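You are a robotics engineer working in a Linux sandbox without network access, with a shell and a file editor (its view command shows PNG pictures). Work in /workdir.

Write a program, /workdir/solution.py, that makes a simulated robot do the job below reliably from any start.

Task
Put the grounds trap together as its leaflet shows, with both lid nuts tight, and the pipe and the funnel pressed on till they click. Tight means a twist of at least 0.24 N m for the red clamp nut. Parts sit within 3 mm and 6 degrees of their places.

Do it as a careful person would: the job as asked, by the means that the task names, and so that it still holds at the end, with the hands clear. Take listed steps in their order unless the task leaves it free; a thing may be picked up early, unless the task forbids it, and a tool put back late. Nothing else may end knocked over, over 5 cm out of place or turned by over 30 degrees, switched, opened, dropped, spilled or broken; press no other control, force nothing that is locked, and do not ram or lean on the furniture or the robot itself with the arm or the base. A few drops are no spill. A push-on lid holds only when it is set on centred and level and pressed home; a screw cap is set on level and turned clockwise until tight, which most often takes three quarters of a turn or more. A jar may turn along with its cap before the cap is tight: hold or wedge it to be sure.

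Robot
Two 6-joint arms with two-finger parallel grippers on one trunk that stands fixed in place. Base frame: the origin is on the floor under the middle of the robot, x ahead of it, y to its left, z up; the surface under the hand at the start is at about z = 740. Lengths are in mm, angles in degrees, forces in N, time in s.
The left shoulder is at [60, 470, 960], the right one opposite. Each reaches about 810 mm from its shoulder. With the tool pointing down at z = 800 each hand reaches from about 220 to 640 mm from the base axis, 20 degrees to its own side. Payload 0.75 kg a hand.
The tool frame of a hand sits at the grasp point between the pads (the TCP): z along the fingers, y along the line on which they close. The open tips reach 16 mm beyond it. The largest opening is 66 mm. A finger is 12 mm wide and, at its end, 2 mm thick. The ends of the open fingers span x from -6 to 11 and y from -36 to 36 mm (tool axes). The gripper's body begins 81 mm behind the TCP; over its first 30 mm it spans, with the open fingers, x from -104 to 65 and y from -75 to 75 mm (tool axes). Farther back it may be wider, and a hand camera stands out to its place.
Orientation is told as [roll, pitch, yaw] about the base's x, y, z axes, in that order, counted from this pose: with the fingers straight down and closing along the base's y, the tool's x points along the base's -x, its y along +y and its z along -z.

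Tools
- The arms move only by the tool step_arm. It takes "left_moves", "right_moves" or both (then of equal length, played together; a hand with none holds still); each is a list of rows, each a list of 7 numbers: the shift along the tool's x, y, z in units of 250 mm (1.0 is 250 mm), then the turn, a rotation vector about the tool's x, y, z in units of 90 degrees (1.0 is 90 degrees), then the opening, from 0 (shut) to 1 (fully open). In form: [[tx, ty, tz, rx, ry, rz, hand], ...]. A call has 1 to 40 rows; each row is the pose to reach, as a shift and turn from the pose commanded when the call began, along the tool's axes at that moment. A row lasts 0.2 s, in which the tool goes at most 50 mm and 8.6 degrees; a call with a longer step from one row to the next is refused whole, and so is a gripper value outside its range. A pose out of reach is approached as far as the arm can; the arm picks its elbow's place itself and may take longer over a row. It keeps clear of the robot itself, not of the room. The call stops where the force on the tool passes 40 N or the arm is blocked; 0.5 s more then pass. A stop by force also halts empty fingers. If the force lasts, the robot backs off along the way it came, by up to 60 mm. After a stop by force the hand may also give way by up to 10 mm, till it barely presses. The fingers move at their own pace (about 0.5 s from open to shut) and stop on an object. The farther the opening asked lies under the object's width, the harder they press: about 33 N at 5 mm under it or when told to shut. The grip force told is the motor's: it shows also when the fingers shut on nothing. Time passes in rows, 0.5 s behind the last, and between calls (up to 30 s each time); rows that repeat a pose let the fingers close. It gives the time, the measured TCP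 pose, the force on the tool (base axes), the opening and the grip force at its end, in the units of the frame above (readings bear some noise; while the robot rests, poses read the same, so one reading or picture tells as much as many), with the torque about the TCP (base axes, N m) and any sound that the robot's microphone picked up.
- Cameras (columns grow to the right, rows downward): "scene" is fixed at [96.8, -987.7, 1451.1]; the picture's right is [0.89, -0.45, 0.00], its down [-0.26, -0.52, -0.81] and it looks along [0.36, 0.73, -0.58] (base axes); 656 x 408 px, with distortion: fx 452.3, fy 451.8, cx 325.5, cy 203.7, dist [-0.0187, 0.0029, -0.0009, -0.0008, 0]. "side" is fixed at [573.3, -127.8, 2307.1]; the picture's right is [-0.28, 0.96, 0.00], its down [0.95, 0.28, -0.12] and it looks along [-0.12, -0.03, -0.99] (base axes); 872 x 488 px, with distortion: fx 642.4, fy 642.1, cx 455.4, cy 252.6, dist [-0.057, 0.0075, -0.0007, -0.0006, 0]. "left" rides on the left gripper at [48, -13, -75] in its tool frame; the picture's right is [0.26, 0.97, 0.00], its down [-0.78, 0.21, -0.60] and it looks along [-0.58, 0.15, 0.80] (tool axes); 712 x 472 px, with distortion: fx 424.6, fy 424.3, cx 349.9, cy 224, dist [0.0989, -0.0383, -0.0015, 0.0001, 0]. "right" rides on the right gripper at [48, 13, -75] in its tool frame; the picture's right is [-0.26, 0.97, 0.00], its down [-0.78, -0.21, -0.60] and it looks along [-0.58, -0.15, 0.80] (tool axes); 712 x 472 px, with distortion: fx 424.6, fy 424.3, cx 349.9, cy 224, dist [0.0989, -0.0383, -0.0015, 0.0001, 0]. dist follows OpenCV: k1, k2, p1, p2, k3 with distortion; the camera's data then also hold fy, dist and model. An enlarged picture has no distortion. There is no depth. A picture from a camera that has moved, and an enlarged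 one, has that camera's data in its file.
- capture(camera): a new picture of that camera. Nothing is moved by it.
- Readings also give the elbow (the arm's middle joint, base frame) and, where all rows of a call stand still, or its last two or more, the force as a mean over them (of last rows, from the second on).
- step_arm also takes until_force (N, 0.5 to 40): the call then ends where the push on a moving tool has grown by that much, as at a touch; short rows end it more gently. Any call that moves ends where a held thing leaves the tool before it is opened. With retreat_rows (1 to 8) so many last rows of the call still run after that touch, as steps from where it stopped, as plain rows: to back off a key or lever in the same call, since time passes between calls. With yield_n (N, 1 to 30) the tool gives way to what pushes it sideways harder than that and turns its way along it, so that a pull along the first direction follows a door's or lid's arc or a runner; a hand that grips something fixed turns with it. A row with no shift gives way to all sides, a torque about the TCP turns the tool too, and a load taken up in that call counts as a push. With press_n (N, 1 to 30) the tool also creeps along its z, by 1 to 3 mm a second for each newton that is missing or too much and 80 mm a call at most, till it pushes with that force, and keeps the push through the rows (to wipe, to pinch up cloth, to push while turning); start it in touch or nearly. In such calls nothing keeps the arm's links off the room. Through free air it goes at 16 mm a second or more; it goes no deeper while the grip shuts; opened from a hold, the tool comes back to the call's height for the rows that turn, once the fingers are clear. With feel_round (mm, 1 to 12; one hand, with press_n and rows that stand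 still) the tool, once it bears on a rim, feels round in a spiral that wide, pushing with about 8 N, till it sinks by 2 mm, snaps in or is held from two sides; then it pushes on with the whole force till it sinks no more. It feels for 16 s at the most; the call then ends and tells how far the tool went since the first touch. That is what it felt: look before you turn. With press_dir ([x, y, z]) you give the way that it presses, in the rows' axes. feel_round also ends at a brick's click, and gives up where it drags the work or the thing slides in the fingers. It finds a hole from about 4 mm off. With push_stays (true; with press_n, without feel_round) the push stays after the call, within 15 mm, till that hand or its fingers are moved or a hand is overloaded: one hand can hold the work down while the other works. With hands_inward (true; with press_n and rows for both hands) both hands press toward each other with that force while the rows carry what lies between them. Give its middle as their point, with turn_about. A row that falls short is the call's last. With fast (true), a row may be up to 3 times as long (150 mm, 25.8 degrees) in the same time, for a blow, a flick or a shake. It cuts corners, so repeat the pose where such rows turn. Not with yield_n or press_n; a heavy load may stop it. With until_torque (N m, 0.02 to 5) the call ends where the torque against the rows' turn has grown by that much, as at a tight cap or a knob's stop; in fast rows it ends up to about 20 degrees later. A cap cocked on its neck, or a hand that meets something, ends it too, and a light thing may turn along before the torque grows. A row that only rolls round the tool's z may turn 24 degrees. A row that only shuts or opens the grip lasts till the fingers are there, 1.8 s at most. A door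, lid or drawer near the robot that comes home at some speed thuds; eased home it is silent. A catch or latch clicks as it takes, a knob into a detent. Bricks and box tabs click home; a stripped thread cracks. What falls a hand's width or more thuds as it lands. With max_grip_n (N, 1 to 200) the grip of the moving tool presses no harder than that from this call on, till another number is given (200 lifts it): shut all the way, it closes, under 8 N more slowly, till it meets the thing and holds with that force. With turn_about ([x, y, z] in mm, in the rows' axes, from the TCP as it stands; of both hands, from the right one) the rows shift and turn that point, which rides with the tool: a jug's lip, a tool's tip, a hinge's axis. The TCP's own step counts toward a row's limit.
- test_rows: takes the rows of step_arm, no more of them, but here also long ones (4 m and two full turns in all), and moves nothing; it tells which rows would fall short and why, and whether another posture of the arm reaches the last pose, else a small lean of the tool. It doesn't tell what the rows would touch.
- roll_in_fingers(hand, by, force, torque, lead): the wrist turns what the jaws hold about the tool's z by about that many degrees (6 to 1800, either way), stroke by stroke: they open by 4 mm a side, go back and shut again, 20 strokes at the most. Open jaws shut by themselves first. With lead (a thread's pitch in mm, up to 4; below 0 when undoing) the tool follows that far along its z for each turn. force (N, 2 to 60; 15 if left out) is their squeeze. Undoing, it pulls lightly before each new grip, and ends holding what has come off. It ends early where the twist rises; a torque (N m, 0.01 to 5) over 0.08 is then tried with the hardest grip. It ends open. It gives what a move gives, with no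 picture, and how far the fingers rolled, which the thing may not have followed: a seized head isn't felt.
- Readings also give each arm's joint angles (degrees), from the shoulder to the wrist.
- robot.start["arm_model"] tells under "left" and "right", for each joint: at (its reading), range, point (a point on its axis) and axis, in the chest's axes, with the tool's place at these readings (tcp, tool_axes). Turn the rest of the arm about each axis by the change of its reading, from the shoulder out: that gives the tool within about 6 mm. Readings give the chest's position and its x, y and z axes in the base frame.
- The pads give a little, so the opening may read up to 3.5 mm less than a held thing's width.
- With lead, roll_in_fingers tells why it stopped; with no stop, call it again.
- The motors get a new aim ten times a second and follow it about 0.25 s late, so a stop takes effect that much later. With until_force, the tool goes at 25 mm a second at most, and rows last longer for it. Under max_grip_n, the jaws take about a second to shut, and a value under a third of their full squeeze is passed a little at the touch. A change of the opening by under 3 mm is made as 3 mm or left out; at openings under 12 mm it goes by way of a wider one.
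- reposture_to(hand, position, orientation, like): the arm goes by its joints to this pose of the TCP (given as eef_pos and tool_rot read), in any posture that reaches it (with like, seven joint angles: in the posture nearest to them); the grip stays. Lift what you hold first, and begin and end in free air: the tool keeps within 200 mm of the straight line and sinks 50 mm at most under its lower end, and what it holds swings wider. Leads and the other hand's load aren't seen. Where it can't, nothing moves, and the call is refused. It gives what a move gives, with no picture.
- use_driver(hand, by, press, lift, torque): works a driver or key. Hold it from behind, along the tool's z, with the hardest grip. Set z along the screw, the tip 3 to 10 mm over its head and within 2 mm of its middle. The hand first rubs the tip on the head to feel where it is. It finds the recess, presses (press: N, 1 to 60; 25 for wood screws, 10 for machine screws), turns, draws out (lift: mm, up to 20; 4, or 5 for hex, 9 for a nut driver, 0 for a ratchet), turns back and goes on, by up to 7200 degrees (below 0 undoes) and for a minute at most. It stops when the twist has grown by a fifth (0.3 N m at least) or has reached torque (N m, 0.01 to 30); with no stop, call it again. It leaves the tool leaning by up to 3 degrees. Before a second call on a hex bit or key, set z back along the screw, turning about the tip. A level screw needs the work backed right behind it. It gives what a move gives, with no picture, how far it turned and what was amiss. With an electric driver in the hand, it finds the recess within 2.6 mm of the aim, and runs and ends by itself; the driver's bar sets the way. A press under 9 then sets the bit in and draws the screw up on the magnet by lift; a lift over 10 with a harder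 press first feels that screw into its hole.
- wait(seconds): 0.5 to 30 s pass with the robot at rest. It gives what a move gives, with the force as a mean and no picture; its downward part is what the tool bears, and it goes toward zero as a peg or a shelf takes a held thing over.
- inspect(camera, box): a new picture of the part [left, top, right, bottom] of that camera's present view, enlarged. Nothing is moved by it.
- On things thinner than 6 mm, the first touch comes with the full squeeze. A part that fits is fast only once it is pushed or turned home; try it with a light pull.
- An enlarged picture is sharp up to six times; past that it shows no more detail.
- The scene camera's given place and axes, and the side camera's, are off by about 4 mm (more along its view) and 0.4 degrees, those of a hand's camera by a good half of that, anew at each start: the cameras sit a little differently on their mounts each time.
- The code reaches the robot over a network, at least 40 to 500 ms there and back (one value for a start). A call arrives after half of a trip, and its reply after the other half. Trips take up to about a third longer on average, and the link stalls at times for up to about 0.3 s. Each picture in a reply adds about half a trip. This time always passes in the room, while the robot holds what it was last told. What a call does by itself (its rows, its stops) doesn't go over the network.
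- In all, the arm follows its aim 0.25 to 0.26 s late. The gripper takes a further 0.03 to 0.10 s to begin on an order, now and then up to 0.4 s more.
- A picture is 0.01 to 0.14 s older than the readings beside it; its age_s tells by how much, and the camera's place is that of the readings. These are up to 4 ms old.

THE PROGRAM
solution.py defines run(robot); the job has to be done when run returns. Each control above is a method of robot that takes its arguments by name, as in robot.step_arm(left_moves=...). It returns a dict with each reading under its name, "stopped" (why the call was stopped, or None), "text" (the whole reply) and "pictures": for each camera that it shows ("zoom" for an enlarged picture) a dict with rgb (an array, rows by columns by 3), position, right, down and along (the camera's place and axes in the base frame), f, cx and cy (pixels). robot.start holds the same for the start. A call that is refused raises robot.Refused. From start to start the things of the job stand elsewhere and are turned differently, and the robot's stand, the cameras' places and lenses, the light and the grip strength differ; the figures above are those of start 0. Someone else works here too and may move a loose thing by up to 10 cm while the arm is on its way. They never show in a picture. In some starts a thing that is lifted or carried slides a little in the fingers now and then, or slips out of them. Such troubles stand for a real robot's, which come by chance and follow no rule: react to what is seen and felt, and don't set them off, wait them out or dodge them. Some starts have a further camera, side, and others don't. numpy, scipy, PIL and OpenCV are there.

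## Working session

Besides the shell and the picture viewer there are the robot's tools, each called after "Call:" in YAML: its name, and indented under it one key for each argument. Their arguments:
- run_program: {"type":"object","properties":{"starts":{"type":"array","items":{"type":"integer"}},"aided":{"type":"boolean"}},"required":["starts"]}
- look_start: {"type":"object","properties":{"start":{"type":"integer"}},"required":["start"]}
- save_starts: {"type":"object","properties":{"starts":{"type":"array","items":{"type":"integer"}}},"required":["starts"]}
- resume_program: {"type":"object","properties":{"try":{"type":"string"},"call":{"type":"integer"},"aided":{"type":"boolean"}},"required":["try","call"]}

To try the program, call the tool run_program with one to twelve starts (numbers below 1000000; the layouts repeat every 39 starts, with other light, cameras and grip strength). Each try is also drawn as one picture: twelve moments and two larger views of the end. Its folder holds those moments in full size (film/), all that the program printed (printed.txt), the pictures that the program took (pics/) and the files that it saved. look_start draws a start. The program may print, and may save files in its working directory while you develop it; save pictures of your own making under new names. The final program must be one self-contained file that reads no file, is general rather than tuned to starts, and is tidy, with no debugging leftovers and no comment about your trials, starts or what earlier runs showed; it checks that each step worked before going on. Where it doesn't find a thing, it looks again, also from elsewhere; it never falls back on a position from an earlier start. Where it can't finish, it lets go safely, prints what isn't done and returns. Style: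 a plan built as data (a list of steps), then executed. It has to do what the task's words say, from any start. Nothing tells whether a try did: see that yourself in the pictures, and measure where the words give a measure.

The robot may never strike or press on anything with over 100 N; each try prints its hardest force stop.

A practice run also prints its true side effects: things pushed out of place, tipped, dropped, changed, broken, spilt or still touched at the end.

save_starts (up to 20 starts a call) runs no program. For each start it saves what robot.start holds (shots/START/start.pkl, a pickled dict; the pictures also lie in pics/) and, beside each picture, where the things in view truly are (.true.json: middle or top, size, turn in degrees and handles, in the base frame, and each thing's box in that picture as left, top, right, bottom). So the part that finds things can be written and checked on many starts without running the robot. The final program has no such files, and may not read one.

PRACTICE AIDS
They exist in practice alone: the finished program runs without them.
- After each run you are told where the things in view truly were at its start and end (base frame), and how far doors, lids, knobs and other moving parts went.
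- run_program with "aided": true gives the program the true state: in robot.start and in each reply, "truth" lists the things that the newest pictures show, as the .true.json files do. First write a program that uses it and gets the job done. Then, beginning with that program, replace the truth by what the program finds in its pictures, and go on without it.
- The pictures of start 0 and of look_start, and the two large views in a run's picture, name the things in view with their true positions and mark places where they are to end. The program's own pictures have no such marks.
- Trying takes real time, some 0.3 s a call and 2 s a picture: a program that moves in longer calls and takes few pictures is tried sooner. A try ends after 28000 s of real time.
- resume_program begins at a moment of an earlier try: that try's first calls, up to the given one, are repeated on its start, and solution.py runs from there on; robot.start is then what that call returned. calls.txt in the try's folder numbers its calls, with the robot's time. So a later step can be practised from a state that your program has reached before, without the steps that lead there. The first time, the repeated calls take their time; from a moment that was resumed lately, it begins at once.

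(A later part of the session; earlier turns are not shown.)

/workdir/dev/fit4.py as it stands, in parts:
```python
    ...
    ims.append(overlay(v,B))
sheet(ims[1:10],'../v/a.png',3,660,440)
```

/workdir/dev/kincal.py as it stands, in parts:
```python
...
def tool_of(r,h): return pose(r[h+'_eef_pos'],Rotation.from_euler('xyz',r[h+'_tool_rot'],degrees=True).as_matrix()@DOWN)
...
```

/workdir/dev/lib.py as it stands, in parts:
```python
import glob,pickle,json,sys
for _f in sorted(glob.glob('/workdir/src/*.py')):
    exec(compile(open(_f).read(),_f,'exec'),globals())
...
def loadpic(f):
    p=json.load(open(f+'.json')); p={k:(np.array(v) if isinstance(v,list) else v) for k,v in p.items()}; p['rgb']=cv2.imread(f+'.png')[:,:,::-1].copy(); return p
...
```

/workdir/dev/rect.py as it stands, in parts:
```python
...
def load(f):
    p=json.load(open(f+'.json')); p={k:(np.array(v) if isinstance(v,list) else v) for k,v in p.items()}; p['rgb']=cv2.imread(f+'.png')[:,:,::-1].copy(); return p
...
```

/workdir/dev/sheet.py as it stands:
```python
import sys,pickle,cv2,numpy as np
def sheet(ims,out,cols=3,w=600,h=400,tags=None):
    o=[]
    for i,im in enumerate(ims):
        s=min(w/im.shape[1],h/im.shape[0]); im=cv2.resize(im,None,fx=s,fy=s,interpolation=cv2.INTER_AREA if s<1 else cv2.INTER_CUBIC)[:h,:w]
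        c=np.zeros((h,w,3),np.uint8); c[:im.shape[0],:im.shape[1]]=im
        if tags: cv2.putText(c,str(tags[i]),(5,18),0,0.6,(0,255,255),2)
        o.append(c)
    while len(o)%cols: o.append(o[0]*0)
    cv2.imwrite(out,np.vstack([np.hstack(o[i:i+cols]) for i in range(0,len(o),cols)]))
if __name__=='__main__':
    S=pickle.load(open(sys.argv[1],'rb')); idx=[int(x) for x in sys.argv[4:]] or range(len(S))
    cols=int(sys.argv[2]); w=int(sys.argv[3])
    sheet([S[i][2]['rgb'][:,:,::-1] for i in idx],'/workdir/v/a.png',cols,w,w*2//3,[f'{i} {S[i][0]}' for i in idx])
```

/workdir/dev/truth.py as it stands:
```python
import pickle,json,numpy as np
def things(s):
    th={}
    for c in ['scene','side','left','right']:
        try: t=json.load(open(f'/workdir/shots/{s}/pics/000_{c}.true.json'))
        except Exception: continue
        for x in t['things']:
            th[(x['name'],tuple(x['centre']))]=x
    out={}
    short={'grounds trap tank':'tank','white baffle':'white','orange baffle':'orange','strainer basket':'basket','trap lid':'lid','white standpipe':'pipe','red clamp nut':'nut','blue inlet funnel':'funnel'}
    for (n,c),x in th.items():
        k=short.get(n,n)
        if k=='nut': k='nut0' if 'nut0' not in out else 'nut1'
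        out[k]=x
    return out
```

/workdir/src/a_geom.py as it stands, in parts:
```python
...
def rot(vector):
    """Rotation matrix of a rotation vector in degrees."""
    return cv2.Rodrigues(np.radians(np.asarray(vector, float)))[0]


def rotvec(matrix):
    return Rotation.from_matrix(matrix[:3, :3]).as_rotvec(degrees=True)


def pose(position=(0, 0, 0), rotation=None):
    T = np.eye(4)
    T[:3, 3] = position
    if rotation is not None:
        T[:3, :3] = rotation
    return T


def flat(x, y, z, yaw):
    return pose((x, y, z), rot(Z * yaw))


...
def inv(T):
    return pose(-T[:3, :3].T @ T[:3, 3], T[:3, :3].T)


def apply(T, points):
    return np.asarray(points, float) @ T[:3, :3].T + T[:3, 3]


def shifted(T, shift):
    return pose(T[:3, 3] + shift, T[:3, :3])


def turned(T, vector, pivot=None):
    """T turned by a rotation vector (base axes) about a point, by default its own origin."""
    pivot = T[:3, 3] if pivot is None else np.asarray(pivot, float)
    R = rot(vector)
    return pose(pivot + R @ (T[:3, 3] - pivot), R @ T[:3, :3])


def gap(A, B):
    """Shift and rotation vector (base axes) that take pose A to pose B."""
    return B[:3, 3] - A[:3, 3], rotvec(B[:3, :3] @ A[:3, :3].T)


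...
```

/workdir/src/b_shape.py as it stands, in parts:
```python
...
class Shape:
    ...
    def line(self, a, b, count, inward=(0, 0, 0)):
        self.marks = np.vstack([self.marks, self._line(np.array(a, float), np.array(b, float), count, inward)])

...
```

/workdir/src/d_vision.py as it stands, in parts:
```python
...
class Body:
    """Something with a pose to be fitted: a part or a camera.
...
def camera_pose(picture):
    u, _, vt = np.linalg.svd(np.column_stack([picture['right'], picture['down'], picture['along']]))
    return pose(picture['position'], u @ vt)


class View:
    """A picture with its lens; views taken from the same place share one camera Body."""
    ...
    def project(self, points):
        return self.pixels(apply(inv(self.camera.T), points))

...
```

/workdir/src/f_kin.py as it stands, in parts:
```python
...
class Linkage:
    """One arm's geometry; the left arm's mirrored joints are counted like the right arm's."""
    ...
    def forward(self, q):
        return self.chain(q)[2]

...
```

```bash
cd /workdir/dev; python3 -c "
from lib import *
for s in range(39):
    t=things(s); f=lambda k:'%4d %4d'%tuple(t[k]['centre'][:2]) if k in t else '    -    '
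    g=lambda k:f(k)+' %4d'%t[k]['yaw'] if k in t else '      -       '
    print('%2d'%s,'T',g('tank'),'| W',f('white'),'| B',g('basket'),'| L',g('lid'),'| P',g('pipe'),'| F',f('funnel'),'| N',f('nut0'),f('nut1'))
print([ (k,v['centre'],v['size'],v['yaw']) for k,v in things(0).items()][9:], things(1).keys())
"
```

```text
 0 T  491 -190  -86 | W  520   97 | B  596  265  -49 | L  443 -515 -163 | P  379  152   41 | F  313  -72 | N  329 -180  255   53
 1 T  479 -122  -89 | W  470  147 | B  302  306 -176 | L  372 -488 -165 | P  284   67  -78 | F  326 -289 | N  252  149  307 -179
 2 T  438   85   95 | W  470  297 | B  321  461  -92 | L  398 -271    9 | P  254   65  101 | F  264  274 | N  237  -54  294  168
 3 T  548  100   -8 | W  520  247 | B  583  407   90 | L  445 -341    9 | P  334  261  -83 | F  309  111 | N  255   -8  399  -84
 4 T  420  141  -95 | W  420  347 | B  303  507    2 | L  350 -283 -109 | P  238  177   -5 | F  232  356 | N  207   55  269   47
 5 T  517 -166  -81 | W  520   47 | B  414  221  -15 | L  457 -476 -177 | P  362 -150 -151 | F  320 -236 | N  231 -388  366  -12
 6 T  472  -83  -90 | W  520  147 | B  516  303   75 | L  450 -455   93 | P  400  133   57 | F  299  -66 | N  311 -328  280    0
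 7 T  479  -88 -103 | W  520  147 | B  567  325  -96 | L  438 -473   32 | P  324  327  -41 | F  308  149 | N  300 -117  315 -190
 8 T  607  292  174 | W  520  447 | B  512  615 -101 | L  437 -149   87 | P  238  162  -19 | F  317  378 | N  289  -35  352  230
 9 T  456   85   82 | W  470  297 | B  343  469  130 | L  381 -326   86 | P  336  333  157 | F  260  222 | N  285  101  307  -56
10 T  491  184  -91 | W  470  397 | B  473  566  158 | L  392 -181   -6 | P  280  247   62 | F  311  409 | N  234   14  320   -8
11 T  520  240  -81 | W  520  447 | B  472  614 -108 | L  459 -148    0 | P  318  578 -148 | F  325  369 | N  366  143  308  237
12 T  444   78  -91 | W  470  297 | B  462  434  -87 | L  386 -226  173 | P  289  111  121 | F  251  260 | N  315  -10  221   50
13 T  474 -121  -85 | W  470   97 | B  457  256  -78 | L  383 -489   27 | P  332  100    6 | F  253  258 | N  240  -76  287 -240
14 T  579  255  169 | W  470  397 | B  531  578  -84 | L  396 -166    8 | P  313  470 -147 | F  242  119 | N  480   84  541    3
15 T  433   92   91 | W  470  297 | B  525  455   76 | L  382 -353  -18 | P  301  376 -157 | F  286  189 | N  271  -10  244   48
16 T  478  276   36 | W  335  330 | B  399  500   35 | L  703 -184  113 | P  367   40   48 | F  270   99 | N  440  -11  446  -94
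17 T  443  -53  -88 | W  470  147 | B  525  292  -93 | L  422 -478   74 | P  338  216 -167 | F  246  154 | N  241 -100  315  -99
18 T  459 -102  -92 | W  520   97 | B  521  247 -103 | L  429 -488  -54 | P  321  276   34 | F  309   23 | N  318 -133  240 -100
19 T  519  -68 -100 | W  520  147 | B  682  288  173 | L  435 -460 -112 | P  311 -107 -107 | F  314  330 | N  342   37  301 -169
20 T  513  125  -88 | W  520  347 | B  491  492  -81 | L  488 -258  -74 | P  323  443 -102 | F  330  172 | N  332  313  305   64
21 T  479  196  -89 | W  470  397 | B  312  564   89 | L  361 -233 -105 | P  320  375 -159 | F  322   25 | N  274  227  207  297
22 T  465 -112  -81 | W  470  147 | B  476  280   90 | L  386 -441   10 | P  235   18 -124 | F  302  156 | N  289 -155  254  -55
23 T  478  183  -93 | W  470  397 | B  476  560  -72 | L  328 -218  109 | P  261  307  -47 | F  284  206 | N  325   40  562  -59
24 T  539 -112  -92 | W  520  147 | B  358  281  177 | L  444 -442  -12 | P  298  159  -77 | F  356   -6 | N  324   82  302 -251
25 T  469  168  -90 | W  470  397 | B  433  540  -87 | L  451 -208   87 | P  264  496  111 | F  337  393 | N  324  168  263  372
26 T  501 -148  -83 | W  520  147 | B  412  302   87 | L  427 -464  168 | P  683  278   35 | F  319 -144 | N  355  157  333 -229
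27 T  466  -63  -91 | W  470  197 | B  577  368  -66 | L  410 -388   -5 | P  353  370  150 | F  324  168 | N  254   -7  268   91
28 T  429   82 -102 | W  470  297 | B  502  473  -90 | L  391 -270 -156 | P  342  322 -117 | F  259  172 | N  250  250  223    5
29 T  571  124   -2 | W  470  297 | B  481  457  -69 | L  395 -283    0 | P  310  218 -157 | F  260   27 | N  253  311  310  -56
30 T  507 -109  -92 | W  520  147 | B  609  309   66 | L  451 -423   11 | P  290  311  -14 | F  348  113 | N  340 -241  324 -158
31 T  520   52    0 | W  470  197 | B  514  369   77 | L  387 -279   14 | P  235  127 -117 | F  283  285 | N  255   45  270  -50
32 T  448  166  -95 | W  470  397 | B  409  557 -111 | L  381 -241  146 | P  287  339    4 | F  287  246 | N  248  425  307  121
33 T  431  -79  -97 | W  470  147 | B  506  312  -77 | L  396 -389    8 | P  261 -145  125 | F  288  328 | N  255  -66  284 -228
34 T  404  119  -89 | W  420  347 | B  316  514  -94 | L  341 -229   23 | P  236  338  150 | F  262  413 | N  249  224  257   30
35 T  575  114 -174 | W  470  297 | B  371  479   97 | L  403 -271    7 | P  277  350 -123 | F  283  248 | N  486  -72  317  -63
36 T  503  -53  -87 | W  520  197 | B  499  371  -80 | L  434 -374   -4 | P  316  142   41 | F  347   36 | N  333 -183  306  -69
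37 T  449  -26  -97 | W  470  197 | B  536  338  -92 | L  407 -445    1 | P  324  357  -61 | F  244  105 | N  305   36  317 -284
38 T  516   13    2 | W  470  197 | B  414  367   24 | L  460 -356  -80 | P  333  179 -143 | F  256  -88 | N  275   39  343 -128
[] dict_keys(['tank', 'white', 'orange', 'basket', 'lid', 'pipe', 'nut0', 'nut1', 'funnel'])
```

```bash
cd /workdir/dev; cat > tbl.py <<'E'
from lib import *
ims=[]
for s in (0,4,5,8,16,19,22,31):
    p=loadpic(f'../shots/{s}/pics/000_side'); v=View(p,Body(camera_pose(p)))
    t=things(s); W=flat(*t['white']['centre'][:2],740,t['white']['yaw']+90)
    k=.42; ys,xs=np.meshgrid(np.arange(-1100,450,1/k),np.arange(-450,450,1/k))
    im=cv2.remap(v.rgb[:,:,::-1],v.project(apply(W,np.stack([xs,ys,0*xs],-1))).astype(np.float32),None,cv2.INTER_LINEAR)
    for x in range(-400,450,100): cv2.line(im,(0,int((x+450)*k)),(12,int((x+450)*k)),(0,0,255)); cv2.putText(im,str(x),(14,int((x+450)*k)+4),0,.35,(0,0,255))
    for y in range(-1000,450,100): cv2.line(im,(int((y+1100)*k),0),(int((y+1100)*k),10),(0,0,255)); cv2.putText(im,str(y),(int((y+1100)*k)-12,20),0,.3,(0,0,255))
    for sy in (-470,470):
        c=apply(inv(W),(60,sy,740)); cv2.circle(im,(int((c[1]+1100)*k),int((c[0]+450)*k)),int(575*k),(0,160,0),1)
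    cv2.putText(im,str(s),(600,360),0,.8,(0,255,255),2)
    ims.append(im)
sheet(ims,'../v/a.png',3,652,380)
E
python3 tbl.py
```

```text
(no output)
```

View /workdir/v/a.png

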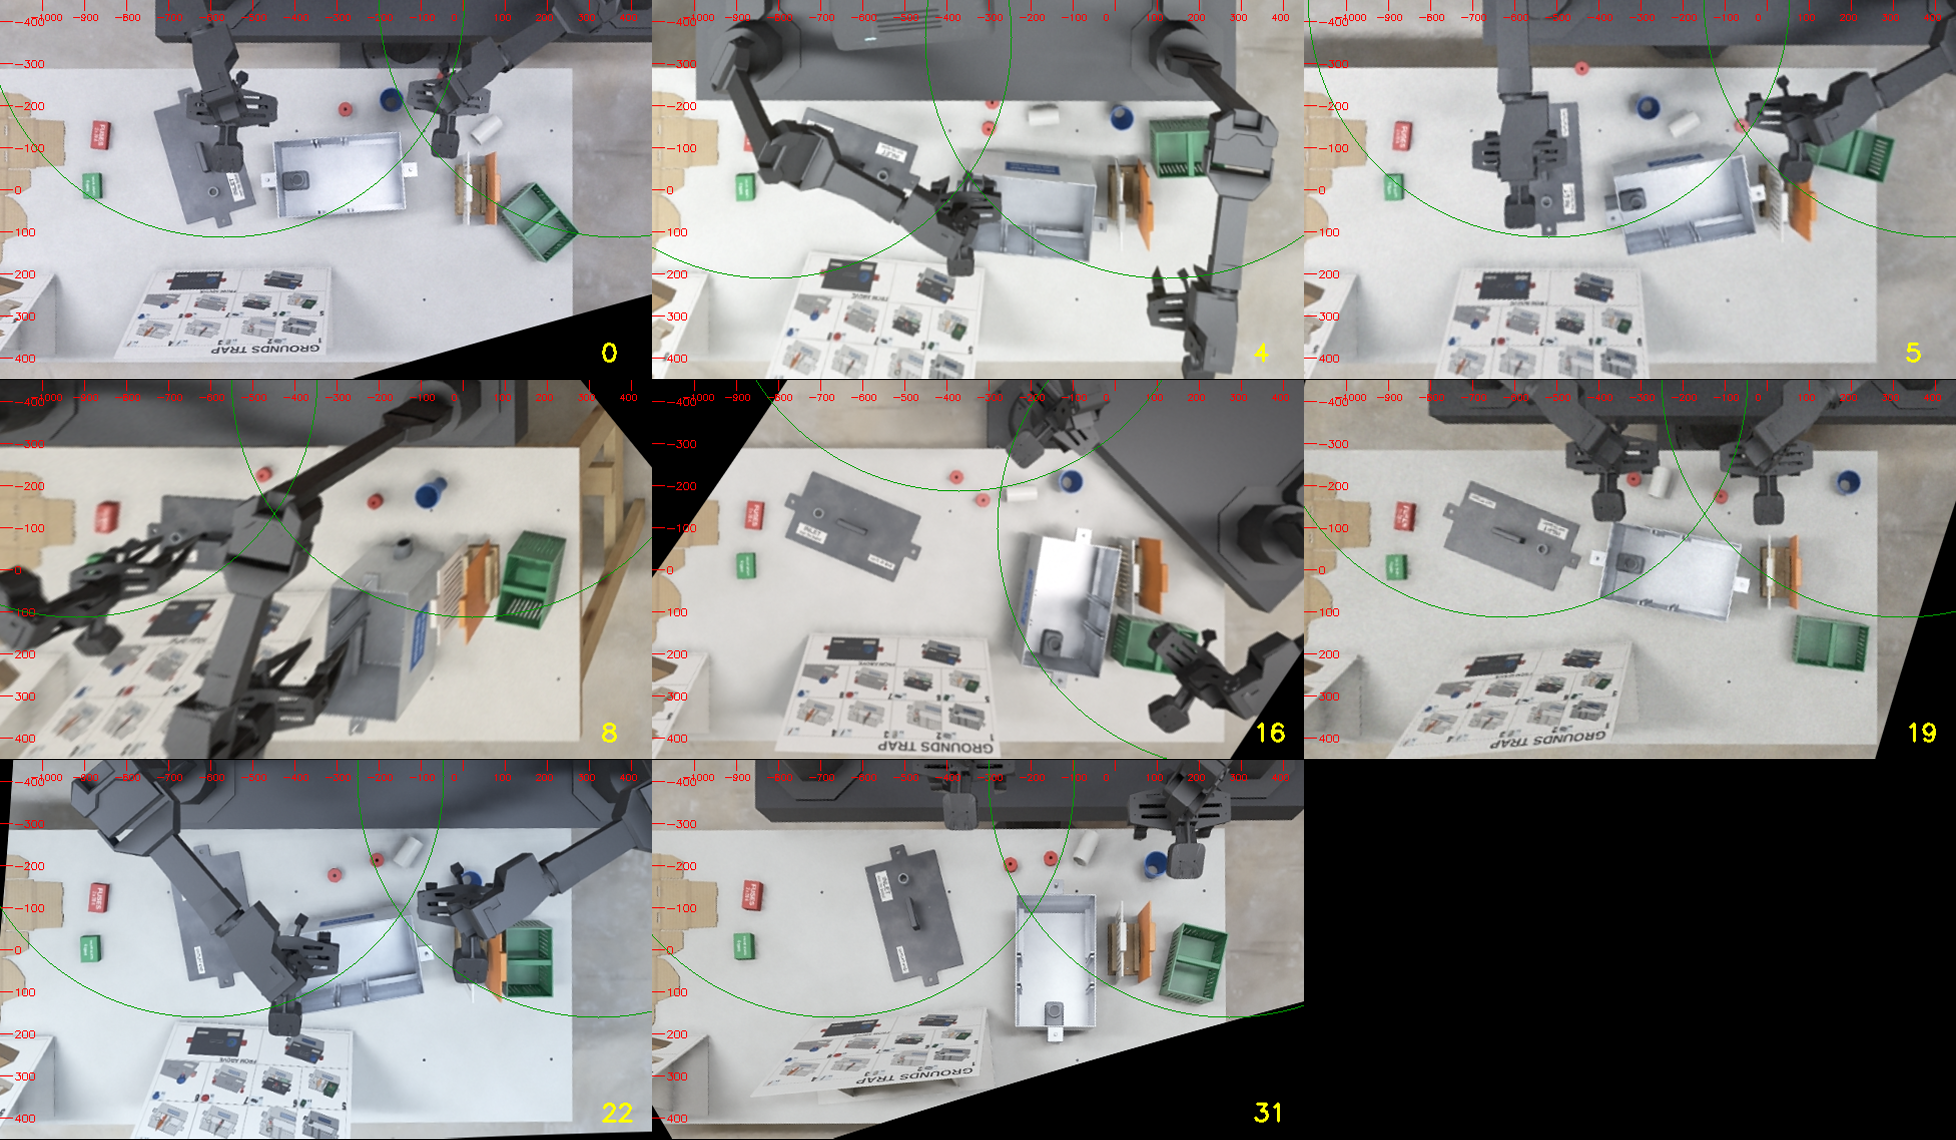

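```bash
cd /workdir/dev; python3 -c "
from lib import *
np.set_printoptions(linewidth=200,formatter={'float':lambda x:'%5.2f'%x})
d=pickle.load(open('../runs/009_start22/cal.pkl','rb')); st=d['start']; k=Linkage(st['arm_model']['right'],st['chest position'])
q0=d['logright'][0][1]
for t,c,m,j,F,T in d['logright']: print('%5.1f'%t,'%4.1f'%(c[0]-q0[0]),m-q0,j-m,np.r_[gap(k.forward(c),k.forward(m))])
from kincal import tool_of
for h,lg,tool,p,_ in d['hand'][12:20]:
    m0=inv(tool_of(st,h))@camera_pose(st['pictures'][h]); print(np.r_[gap(tool,camera_pose(p)@inv(m0))],lg[2]-lg[1],p['age_s'] if 'age_s' in p else p.keys(),p['position'])
"
```

```text
261.6  0.0 [-0.00 -0.66 -0.35 -0.37 -0.07  0.11] [ 0.00  0.06 -0.05  0.07  0.07 -0.11] [ 1.78 -0.05  7.08  0.51 -1.02 -0.08]
262.8  0.2 [ 0.00 -0.45 -0.14  0.02 -0.03  0.09] [-0.00 -0.05  0.04 -0.02  0.03 -0.09] [ 2.78 -0.27  6.89  0.74 -0.98 -0.07]
263.9  0.4 [ 0.27 -0.03  0.01  0.14  0.38  0.24] [ 0.03  0.03 -0.01 -0.04  0.12 -0.04] [ 2.39 -0.37  5.37  0.42 -0.77  0.06]
265.1  0.6 [ 0.39 -0.00  0.11  0.43  0.55  0.34] [ 0.01  0.00 -0.01 -0.03  0.05 -0.04] [ 2.92 -0.24  7.23  0.71 -0.92  0.07]
266.4  0.8 [ 0.53  0.49  0.31  0.51  0.98  0.45] [-0.03  0.01 -0.01 -0.01  0.02 -0.05] [ 3.15 -1.28  4.97  0.27 -0.64  0.11]
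267.5  1.0 [ 0.78  0.66  0.39  0.77  1.16  0.58] [ 0.02 -0.06  0.01  0.03  0.04 -0.08] [ 3.10 -0.40  5.79  0.45 -0.71  0.23]
268.7  1.2 [ 1.10  0.67  1.16  0.84  1.03  0.87] [ 0.00 -0.07  0.04 -0.04 -0.03 -0.07] [ 1.85 -0.99  4.28  0.31 -0.75  0.27]
269.9  1.4 [ 1.23  0.72  1.32  1.25  1.28  0.96] [-0.03  0.08 -0.02  0.05  0.12 -0.06] [ 1.72 -0.86  5.65  0.57 -0.70  0.28]
271.1  1.2 [ 1.27  0.77  1.27  1.08  1.39  1.01] [-0.07  0.03  0.03  0.02  0.01 -0.11] [-0.85 -0.69  3.08  0.06 -0.20  0.28]
272.2  1.0 [ 1.12  0.77  1.29  0.93  0.75  0.88] [-0.02  0.03  0.01 -0.03  0.05 -0.08] [-0.80  0.20  0.29  0.10 -0.18  0.24]
273.4  0.8 [ 0.96  0.76  1.29  0.73  0.63  0.74] [ 0.04  0.04  0.01 -0.03  0.07 -0.04] [-1.75 -0.38 -2.23 -0.25  0.16  0.23]
274.6  0.6 [ 0.75  0.76  0.90  0.52  0.69  0.56] [ 0.05  0.04 -0.10 -0.02  0.11 -0.06] [-1.68 -0.44 -2.77 -0.45  0.32  0.20]
275.8  0.4 [ 0.46  0.79  0.77  0.40  0.62  0.28] [-0.06  0.01  0.03  0.10  0.08 -0.08] [-1.81 -1.17 -4.93 -0.70  0.69  0.18]
277.1  0.2 [ 0.43  0.79  0.59  0.11  0.51  0.28] [-0.03  0.01  0.01 -0.01 -0.01 -0.08] [-2.72 -0.67 -6.61 -0.99  0.84  0.16]
278.3  0.0 [ 0.21  0.78  0.33  0.02  0.26  0.08] [-0.01  0.02 -0.03 -0.02  0.04  0.02] [-2.52 -0.05 -7.82 -0.95  0.97  0.13]
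279.5 -0.2 [ 0.03  0.79  0.11 -0.10  0.07  0.01] [-0.03  0.01 -0.01 -0.00  0.03 -0.11] [-2.71  0.39 -9.44 -1.04  1.17  0.01]
280.6 -0.4 [-0.19  0.75 -0.30 -0.27  0.03 -0.19] [-0.01  0.05  0.00  0.07  0.07 -0.11] [-2.38  0.66 -9.69 -1.09  1.28 -0.01]
281.8 -0.6 [-0.29  0.72 -0.34 -0.83 -0.27 -0.23] [-0.01 -0.02 -0.06  0.03  0.07 -0.07] [-2.15  0.26 -11.97 -1.51  1.19 -0.04]
283.0 -0.8 [-0.65  0.75 -0.83 -0.86 -0.27 -0.59] [-0.05 -0.05  0.13  0.06 -0.03 -0.01] [-1.20  0.18 -12.36 -1.48  1.43 -0.06]
284.2 -1.0 [-0.68  0.65 -0.75 -1.11 -0.68 -0.59] [-0.02  0.05 -0.05  0.01  0.08 -0.01] [-2.23  0.92 -14.68 -1.62  1.52 -0.09]
285.5 -1.2 [-1.03  0.28 -0.84 -1.20 -1.20 -0.83] [ 0.03  0.02 -0.06  0.10  0.00 -0.07] [-1.16  0.80 -13.92 -1.27  1.33 -0.20]
286.7 -1.4 [-1.23  0.25 -1.13 -1.39 -1.24 -1.12] [ 0.03  0.05 -0.07 -0.01  0.04  0.02] [-1.16  0.79 -14.88 -1.42  1.51 -0.12]
287.9 -1.6 [-1.37  0.08 -1.25 -1.67 -1.26 -1.23] [-0.03  0.02  0.05  0.07  0.06 -0.07] [-1.96  0.42 -15.66 -1.67  1.68 -0.14]
289.1 -1.8 [-1.67 -0.14 -1.48 -1.68 -1.48 -1.54] [-0.03  0.04 -0.02  0.08  0.08 -0.06] [-1.63  0.47 -15.37 -1.48  1.76 -0.15]
293.1 -1.8 [-1.74 -0.29 -1.62 -1.65 -1.55 -1.52] [ 0.04 -0.01 -0.08  0.05  0.05 -0.08] [-0.83  0.57 -13.37 -1.21  1.52 -0.23]
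297.1 -1.8 [-1.75 -0.40 -1.68 -1.66 -1.60 -1.53] [-0.05 -0.00 -0.02  0.06  0.00 -0.07] [-0.53  0.77 -12.17 -1.06  1.35 -0.23]
301.1 -1.8 [-1.76 -0.51 -1.66 -1.62 -1.65 -1.55] [-0.04  0.01 -0.04  0.02  0.05 -0.05] [-0.53  0.77 -11.37 -0.94  1.28 -0.22]
302.5  0.2 [ 0.15 -0.53  0.02 -0.29 -0.04  0.26] [-0.05  0.03 -0.02  0.09  0.04 -0.16] [ 2.28 -0.67  6.69  0.48 -1.15 -0.06]
303.6  0.2 [ 0.18 -0.56  0.23 -0.19 -0.04  0.17] [ 0.02  0.06 -0.13 -0.01  0.14  0.03] [ 1.28 -0.87  5.89  0.43 -0.96  0.04]
305.0 -0.8 [-0.62 -0.52 -0.56 -0.70 -0.39 -0.58] [ 0.02  0.02 -0.04 -0.00 -0.01 -0.02] [-2.80 -0.22 -3.56 -0.57  0.74 -0.05]
306.2 -0.8 [-0.73 -0.48 -0.67 -0.74 -0.40 -0.69] [ 0.03 -0.02  0.07  0.04  0.00 -0.01] [-1.70 -0.62 -3.26 -0.55  0.64 -0.05]
307.8  2.2 [ 2.00  1.61  1.55  1.83  2.07  1.92] [ 0.00 -0.11  0.15  0.07 -0.07 -0.02] [ 4.26  0.40  7.59  0.79 -1.19  0.13]
309.0  2.2 [ 2.07  1.59  1.71  1.87  2.14  2.09] [ 0.03  0.01 -0.01  0.03 -0.04 -0.09] [ 3.06  0.20  6.99  0.65 -1.02  0.04]
310.8 -1.8 [-1.69 -0.40 -1.12 -1.54 -1.54 -1.57] [-0.01 -0.00  0.02  0.04  0.04 -0.03] [-2.83 -0.23 -15.17 -1.41  1.88 -0.14]
312.0 -1.8 [-1.76 -0.54 -1.05 -1.55 -1.69 -1.64] [ 0.06  0.04 -0.05  0.05  0.09  0.04] [-2.33 -0.53 -14.37 -1.26  1.71 -0.13]
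[  1.0   1.3   0.1   0.1   0.0  -0.0] [ -0.2   0.1  -0.9   0.3   0.7   0.0] 0.029 [518.5 -241.8 1166.9]
[  1.4   0.9   0.1   0.1   0.0  -0.1] [ -0.4   1.3  -0.4   0.6   0.3  -0.7] 0.034 [456.8 -411.5 1217.5]
[  1.0   0.7  -0.3   0.1  -0.0  -0.1] [ -0.2   1.1  -0.1   0.3   0.2  -0.5] 0.032 [392.2 -495.6 1065.0]
[  1.3   0.5   0.1   0.1   0.0  -0.1] [ -0.5  -0.3  -0.0   0.7   0.3  -0.6] 0.034 [509.8 -427.8 1203.9]
[  0.9   0.5  -0.4   0.1   0.0  -0.0] [ -0.3   1.8  -0.7   0.1   0.0  -0.2] 0.037 [473.4 -418.2 1136.4]
[  1.3   0.2   0.3   0.1   0.0  -0.0] [ -0.0   0.9  -0.5   0.3   0.5   0.1] 0.039 [341.5 -411.4 1149.2]
[  0.3   0.4  -0.1   0.2   0.1  -0.1] [ -0.4   0.6   0.1   0.5  -0.2  -0.8] 0.053 [255.6 -508.1 1088.0]
[  1.1   0.0   0.1   0.1  -0.0  -0.0] [ -0.1  -0.8   0.5   0.4   0.2   0.0] 0.032 [336.0 -337.7 1072.3]
```

```bash
cd /workdir/dev; python3 -c "
from lib import *
from kincal import tool_of
from scipy.optimize import least_squares
np.set_printoptions(linewidth=200,formatter={'float':lambda x:'%5.2f'%x})
for s in (0,9,22):
  d=pickle.load(open(f'../runs/009_start{s}/cal.pkl','rb')); st=d['start']
  for h in ('left','right'):
    k=Linkage(st['arm_model'][h],st['chest position']); m0=inv(tool_of(st,h))@camera_pose(st['pictures'][h])
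    D=[(tool,k.forward(lg[3]),camera_pose(p)) for hh,lg,tool,p,_ in d['hand'] if hh==h]
    for i in (0,1):
      def res(x): return np.concatenate([np.r_[gap(shifted(turned(e[i],x[9:]),x[6:9])@m0@pose(x[:3],rot(x[3:6])),e[2])]*[1,1,1,4,4,4] for e in D])
      r=least_squares(res,np.zeros(12)); M=m0@pose(r.x[:3],rot(r.x[3:6]))
      print(s,h[0],i,'mount',M[:3,3],rotvec(M),'bias',r.x[6:],'rms',r.fun.reshape(-1,6).std(0)/[1,1,1,4,4,4])
M=[]
for s in range(40):
  st=pickle.load(open(f'../shots/{s}/start.pkl','rb')); m=inv(tool_of(st,'left'))@camera_pose(st['pictures']['left']); M.append(np.r_[m[:3,3],rotvec(m)])
print(np.mean(M,0),np.std(M,0)); print(st['pictures']['left']['right'],st['pictures']['left']['position'])
"
```

```text
0 l 0 mount [47.56 -12.72 -74.81] [-31.16 -23.98 72.39] bias [-0.36 -0.38  0.58 -0.03 -0.01  0.00] rms [ 0.20  0.15  0.19  0.02  0.03  0.03]
0 l 1 mount [47.56 -12.62 -74.64] [-31.18 -23.98 72.40] bias [-0.48 -0.26  0.67 -0.07  0.03  0.04] rms [ 0.20  0.24  0.35  0.04  0.02  0.04]
0 r 0 mount [47.74 12.66 -75.14] [-25.69 -33.36 100.76] bias [ 0.26 -0.57  0.21 -0.06  0.03 -0.00] rms [ 0.18  0.17  0.15  0.03  0.04  0.03]
0 r 1 mount [47.64 12.73 -75.11] [-25.69 -33.41 100.83] bias [ 0.31 -0.63  0.15 -0.07  0.03  0.02] rms [ 0.18  0.24  0.28  0.04  0.05  0.04]
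9 l 0 mount [47.59 -12.60 -74.99] [-31.14 -23.98 72.47] bias [-0.40  0.60  0.31  0.03  0.05 -0.10] rms [ 0.12  0.14  0.17  0.02  0.02  0.03]
9 l 1 mount [47.70 -12.69 -74.82] [-31.20 -23.99 72.36] bias [-0.41  0.65  0.33  0.03  0.05 -0.16] rms [ 0.19  0.12  0.25  0.05  0.03  0.05]
9 r 0 mount [47.84 12.51 -75.04] [-25.71 -33.37 100.85] bias [-0.70  0.04  0.43  0.03  0.03 -0.10] rms [ 0.20  0.16  0.13  0.04  0.03  0.03]
9 r 1 mount [47.70 12.42 -74.83] [-25.74 -33.41 100.82] bias [-0.85 -0.06  0.51  0.02  0.05 -0.15] rms [ 0.15  0.22  0.28  0.04  0.03  0.03]
22 l 0 mount [47.66 -12.63 -75.25] [-31.15 -24.01 72.53] bias [ 0.57 -0.08  0.04  0.08  0.04  0.10] rms [ 0.15  0.13  0.23  0.03  0.04  0.02]
22 l 1 mount [47.59 -12.69 -75.13] [-31.18 -24.04 72.42] bias [ 0.57  0.07  0.19  0.10  0.02  0.05] rms [ 0.18  0.18  0.40  0.05  0.05  0.03]
22 r 0 mount [47.71 12.62 -74.86] [-25.71 -33.36 100.80] bias [ 0.36  0.68  0.64  0.10  0.00  0.01] rms [ 0.11  0.13  0.12  0.03  0.02  0.03]
22 r 1 mount [47.64 12.62 -74.61] [-25.77 -33.39 100.77] bias [ 0.39  0.65  0.73  0.07  0.04 -0.05] rms [ 0.18  0.22  0.23  0.06  0.05  0.04]
[47.67 -12.72 -75.39 -31.15 -23.98 72.44] [ 0.43  0.46  0.15  0.07  0.06  0.05]
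[-0.25  0.97  0.02] [306.60 -13.50 1062.90]
```

```bash
cd /workdir; cut -c1-230 runs/007_start0/printed.txt | head -50; cut -c1-230 runs/004_start0/printed.txt | head -40
```

```text
down t 14.5 cmd [ 410. -190.  845.] err [1.5 0.5 7. ] [ 0.1 -0.2 -0.1] F [0.9, 1.0, 1.2] T [-0.05, 0.07, -0.02] q [38.6, 26.8, 0.0, 93.0, 0.0, 60.0, -55.4] None
shut t 16.6 cmd [ 410. -190.  845.] err [0.6 0.2 5.6] [ 0.   0.  -0.1] F [-0.5, -0.1, 9.5] T [-0.16, 0.49, -0.05] q [38.6, 27.0, 0.0, 93.1, 0.0, 60.0, -55.3] None
11.0
drag t 17.7 cmd [ 400. -190.  845.] err [10.1 -0.3  5.5] [ 0.5 -1.3 -0.3] F [14.1, 7.7, 6.8] T [-0.13, 0.34, -0.01] q [38.8, 26.1, 0.0, 94.5, -0.5, 58.1, -54.7] None
drag t 18.8 cmd [ 390. -190.  845.] err [15.3 -2.4  4.9] [ 0.4 -2.  -0.3] F [18.1, 7.9, 4.5] T [-0.01, 0.12, 0.06] q [39.2, 25.1, 0.0, 96.4, -1.1, 56.7, -54.0] None
drag t 19.8 cmd [ 380. -190.  845.] err [16.4 -4.3  4.7] [ 0.2 -2.  -0.3] F [20.6, 6.1, 4.6] T [-0.13, 0.14, 0.08] q [39.9, 23.9, 0.0, 98.5, -1.4, 56.0, -53.1] None
drag t 20.9 cmd [ 370. -190.  845.] err [17.5 -5.9  4.3] [ 0.  -2.1 -0.4] F [20.4, 3.5, 4.5] T [-0.16, 0.25, 0.13] q [40.6, 22.7, 0.0, 100.6, -1.6, 55.1, -52.1] None
drag t 22.0 cmd [ 360. -190.  845.] err [18.  -7.2  4.2] [-0.2 -2.  -0.8] F [22.3, 5.4, 0.4] T [-0.12, 0.26, 0.09] q [41.3, 21.6, 0.0, 102.5, -1.8, 54.5, -50.9] None
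drag t 23.1 cmd [ 350. -190.  845.] err [18.9 -8.2  4.1] [-0.3 -2.  -0.9] F [20.5, 2.6, 5.0] T [-0.12, 0.22, 0.07] q [42.1, 20.5, 0.0, 104.4, -2.0, 53.9, -50.0] None
drag t 24.1 cmd [ 340. -190.  845.] err [19.6 -8.5  3.6] [-0.4 -2.  -1. ] F [21.5, 1.1, 4.8] T [-0.15, 0.1, 0.02] q [43.0, 19.5, 0.0, 106.2, -2.1, 53.3, -48.8] None
drag t 25.2 cmd [ 330. -190.  845.] err [19.8 -9.2  3.3] [-0.5 -2.  -1.1] F [22.4, 3.1, 1.5] T [-0.12, 0.23, 0.04] q [43.9, 18.4, 0.0, 108.0, -2.3, 52.5, -47.7] None
drag t 26.3 cmd [ 320. -190.  845.] err [20.3 -9.1  3.3] [-0.5 -2.  -1.1] F [23.8, 3.8, 0.5] T [-0.17, 0.11, 0.04] q [44.9, 17.4, 0.0, 109.6, -2.3, 51.9, -46.6] None
drag t 27.4 cmd [ 310. -190.  845.] err [ 20.6 -10.    2.9] [-0.5 -2.  -1.1] F [23.0, 2.2, -0.2] T [-0.1, 0.12, 0.0] q [45.9, 16.3, 0.0, 111.5, -2.4, 51.2, -45.5] None
drag t 28.5 cmd [ 300. -190.  845.] err [21.  -9.6  2.6] [-0.5 -2.1 -1.4] F [23.5, 0.8, 1.1] T [-0.16, 0.12, -0.08] q [47.0, 15.3, 0.0, 113.0, -2.5, 50.7, -44.1] None
drag t 29.6 cmd [ 290. -190.  845.] err [20.8 -9.1  2.8] [-0.6 -2.  -1.3] F [19.5, -2.4, 4.4] T [-0.08, 0.05, -0.05] q [48.2, 14.5, 0.0, 114.5, -2.6, 50.3, -42.9] None
relax t 30.6 cmd [ 310. -190.  845.] err [ 1.3 -8.7  2.6] [-1.  -0.5 -0.4] F [0.3, -10.7, 5.1] T [0.02, 0.18, -0.02] q [47.8, 15.2, 0.0, 113.2, -1.3, 52.0, -45.0] None
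time: 1.7
left_eef_pos: [354.2, 13.8, 1007.6]
left_tool_rot: [0.9, 0.5, -0.1]
left_force: [2.6, -3.9, 0.7]
left_torque: [0.05, 0.05, -0.01]
left_opening: 66.1
left_grasp_force: 0.0
left_joint angles: [57.2, 46.4, 0.0, 27.5, 0.0, 107.2, 57.1]
left_elbow: [200.1, 253.1, 1124.1]
right_eef_pos: [376.5, -205.2, 1052.7]
right_tool_rot: [-0.5, 0.6, 0.2]
right_force: [-3.1, -2.7, -2.1]
right_torque: [-0.08, 0.1, 0.04]
right_opening: 66.1
right_grasp_force: 0.0
right_joint angles: [39.9, 10.9, 0.0, 77.3, 0.1, 92.5, 39.6]
right_elbow: [148.8, -395.9, 1243.3]
right joints allow a turn about the tool's z of: [130.0, -210.0]
chest position: [-0.0, 0.3, 960.1]
chest axes: [[1.0, 0.0, 0.0], [0.0, 1.0, 0.0], [0.0, 0.0, 1.0]]
[] 1.65736722946167
 t 1.7 cmd [ 380. -200. 1050.] err [-3.5 -5.2  2.7] [-0.5  0.6  0.2] F [-3.1, -2.7, -2.1] T [-0.08, 0.1, 0.04] q [39.9, 10.9, 0.0, 77.3, 0.1, 92.5, 39.6] None
+y t 2.6 cmd [ 380. -199. 1050.] err [-3.8 -3.4  1.9] [-0.4  0.6  0.3] F [-3.0, -3.2, -2.2] T [-0.04, 0.07, 0.02] q [40.2, 11.3, 0.0, 77.0, 0.1, 92.5, 39.9] None
+y t 3.5 cmd [ 380. -198. 1050.] err [-3.3 -3.6  1.9] [-0.4  0.5  0.2] F [-2.6, -3.3, -2.5] T [-0.03, 0.04, 0.0] q [40.3, 11.4, 0.0, 76.9, 0.1, 92.5, 40.0] None
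+y t 4.3 cmd [ 380. -197. 1050.] err [-2.6 -2.7  1.5] [-0.4  0.5  0.2] F [-3.2, -3.0, -2.3] T [0.03, 0.01, -0.01] q [40.4, 11.7, 0.0, 76.5, 0.1, 92.5, 40.1] None
+y t 5.2 cmd [ 380. -196. 1050.] err [-2.5 -2.8  1.5] [-0.3  0.5  0.2] F [-3.4, -3.7, -2.2] T [-0.06, 0.03, 0.05] q [40.5, 11.8, 0.0, 76.3, 0.1, 92.5, 40.2] None
+y t 6.1 cmd [ 380. -195. 1050.] err [-2.6 -2.4  1. ] [-0.3  0.4  0.2] F [-2.5, -2.7, -3.0] T [-0.02, 0.03, 0.0] q [40.6, 12.0, 0.0, 76.1, 0.1, 92.5, 40.3] None
+y t 7.0 cmd [ 380. -194. 1050.] err [-2.1 -2.5  0.9] [-0.3  0.4  0.2] F [-2.7, -3.7, -1.6] T [0.03, 0.0, -0.01] q [40.7, 12.2, 0.0, 75.9, 0.1, 92.5, 40.5] None
-y t 7.9 cmd [ 380. -195. 1050.] err [-2.  -1.3  1.1] [-0.3  0.4  0.2] F [-2.2, -2.3, -1.2] T [-0.01, 0.01, 0.03] q [40.7, 12.2, 0.0, 75.9, 0.1, 92.5, 40.5] None
-y t 8.7 cmd [ 380. -196. 1050.] err [-1.9 -0.2  1.1] [-0.3  0.4  0.2] F [-1.0, -1.3, -0.6] T [-0.02, 0.08, 0.0] q [40.7, 12.2, 0.0, 75.9, 0.1, 92.4, 40.5] None
-y t 9.6 cmd [ 380. -197. 1050.] err [-1.8  0.8  1. ] [-0.3  0.4  0.2] F [0.3, 0.5, 0.9] T [-0.05, 0.04, 0.02] q [40.7, 12.2, 0.0, 75.9, 0.0, 92.4, 40.5] None
-y t 10.5 cmd [ 380. -198. 1050.] err [-1.7  1.6  1.1] [-0.3  0.4  0.2] F [-0.5, 0.5, 0.4] T [-0.03, 0.02, -0.05] q [40.7, 12.2, 0.0, 75.9, 0.0, 92.4, 40.4] None
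-y t 11.4 cmd [ 380. -199. 1050.] err [-1.1  1.9  0.9] [-0.3  0.4  0.2] F [1.1, 1.1, 1.8] T [-0.03, 0.02, -0.03] q [40.5, 12.2, 0.0, 75.9, 0.0, 92.4, 40.3] None
-y t 12.3 cmd [ 380. -200. 1050.] err [-1.1  2.8  0.7] [-0.3  0.4  0.2] F [0.8, 1.1, 0.9] T [-0.03, 0.02, 0.0] q [40.5, 12.2, 0.0, 75.9, 0.0, 92.4, 40.3] None
+z t 13.2 cmd [ 380. -200. 1052.] err [-0.6  2.2 -1.3] [-0.3  0.4  0.2] F [-0.7, 0.5, -0.9] T [0.05, -0.05, 0.02] q [40.4, 12.2, 0.0, 75.9, 0.0, 92.4, 40.1] None
+z t 14.0 cmd [ 380. -200. 1054.] err [-1.4  1.3 -3.5] [-0.5  0.6  0.2] F [-0.7, -0.4, -1.1] T [0.08, -0.06, -0.02] q [40.4, 12.2, 0.0, 75.9, 0.0, 92.7, 40.1] None
+z t 14.9 cmd [ 380. -200. 1056.] err [-1.8  0.5 -4.4] [-0.7  0.8  0.2] F [-1.6, -1.6, -2.0] T [0.07, -0.05, 0.02] q [40.4, 12.2, 0.0, 75.7, 0.0, 93.2, 40.1] None
+z t 15.8 cmd [ 380. -200. 1058.] err [-2.   0.3 -5.1] [-0.7  0.9  0.2] F [-1.4, -1.4, -3.2] T [0.07, -0.09, 0.0] q [40.3, 12.2, 0.0, 75.5, 0.0, 93.4, 40.1] None
-z t 16.7 cmd [ 380. -200. 1056.] err [-1.8  0.4 -2.9] [-0.7  0.8  0.2] F [-1.6, -1.0, -1.5] T [-0.03, 0.08, 0.02] q [40.3, 12.2, 0.0, 75.5, 0.0, 93.4, 40.1] None
-z t 17.6 cmd [ 380. -200. 1054.] err [-1.1  0.7 -0.7] [-0.5  0.6  0.2] F [0.6, -0.1, 0.8] T [-0.04, 0.08, 0.02] q [40.3, 12.2, 0.0, 75.4, 0.0, 93.2, 40.1] None
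```

```bash
cd /workdir; df -h . | tail -1; mkdir -p old && cp src/d_vision.py old/d_vision_v1.py && cp -r src old/src_v1 && sed 's#/workdir/src/#/workdir/old/src_v1/#' dev/lib.py > old/lib.py
cd dev; python3 -c "
from lib import *
S=pickle.load(open('../runs/005_start0/shots.pkl','rb'))
for i in (10,11,16,17): p=S[i][2]; print(S[i][:2],p['rgb'].shape,{k:(np.round(v,3).tolist() if k not in('model',) else v) for k,v in p.items() if k!='rgb'})
ims=[]
for s in (0,9,22):
    d=pickle.load(open(f'../runs/009_start{s}/cal.pkl','rb'))
    for n,c,p in d['zoom']:
        if 'tank' in n: ims.append(p['rgb'][:,:,::-1])
sheet(ims,'../v/a.png',3,660,400)
"
```

```text
/dev/vda        252G  2.0G   80G   3% /
('lid3', 'right') (472, 712, 3) {'position': [167.5, -223.4, 879.9], 'right': [0.09, 0.993, 0.077], 'down': [0.661, -0.117, 0.741], 'along': [0.745, -0.015, -0.667], 'f': 424.6, 'cx': 349.9, 'cy': 224.0, 'fy': 424.3, 'dist': [0.099, -0.038, -0.002, 0.0, 0.0], 'model': 'radial', 'age_s': 0.037}
('nut', 'right') (475, 712, 3) {'position': [167.5, -223.3, 879.9], 'right': [0.09, 0.993, 0.078], 'down': [0.661, -0.118, 0.741], 'along': [0.745, -0.015, -0.667], 'f': 1668.0, 'cx': -15.3, 'cy': 207.8, 'age_s': 0.027}
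('left3', 'left') (472, 712, 3) {'position': [279.3, 207.0, 934.5], 'right': [0.497, 0.868, 0.004], 'down': [0.706, -0.408, 0.578], 'along': [0.504, -0.285, -0.816], 'f': 424.6, 'cx': 349.9, 'cy': 224.0, 'fy': 424.3, 'dist': [0.099, -0.038, -0.002, 0.0, 0.0], 'model': 'radial', 'age_s': 0.023}
('pipe', 'left') (475, 712, 3) {'position': [279.3, 207.0, 934.5], 'right': [0.497, 0.868, 0.004], 'down': [0.706, -0.408, 0.578], 'along': [0.504, -0.285, -0.816], 'f': 1003.1, 'cx': 352.3, 'cy': 280.0, 'age_s': 0.022}
```

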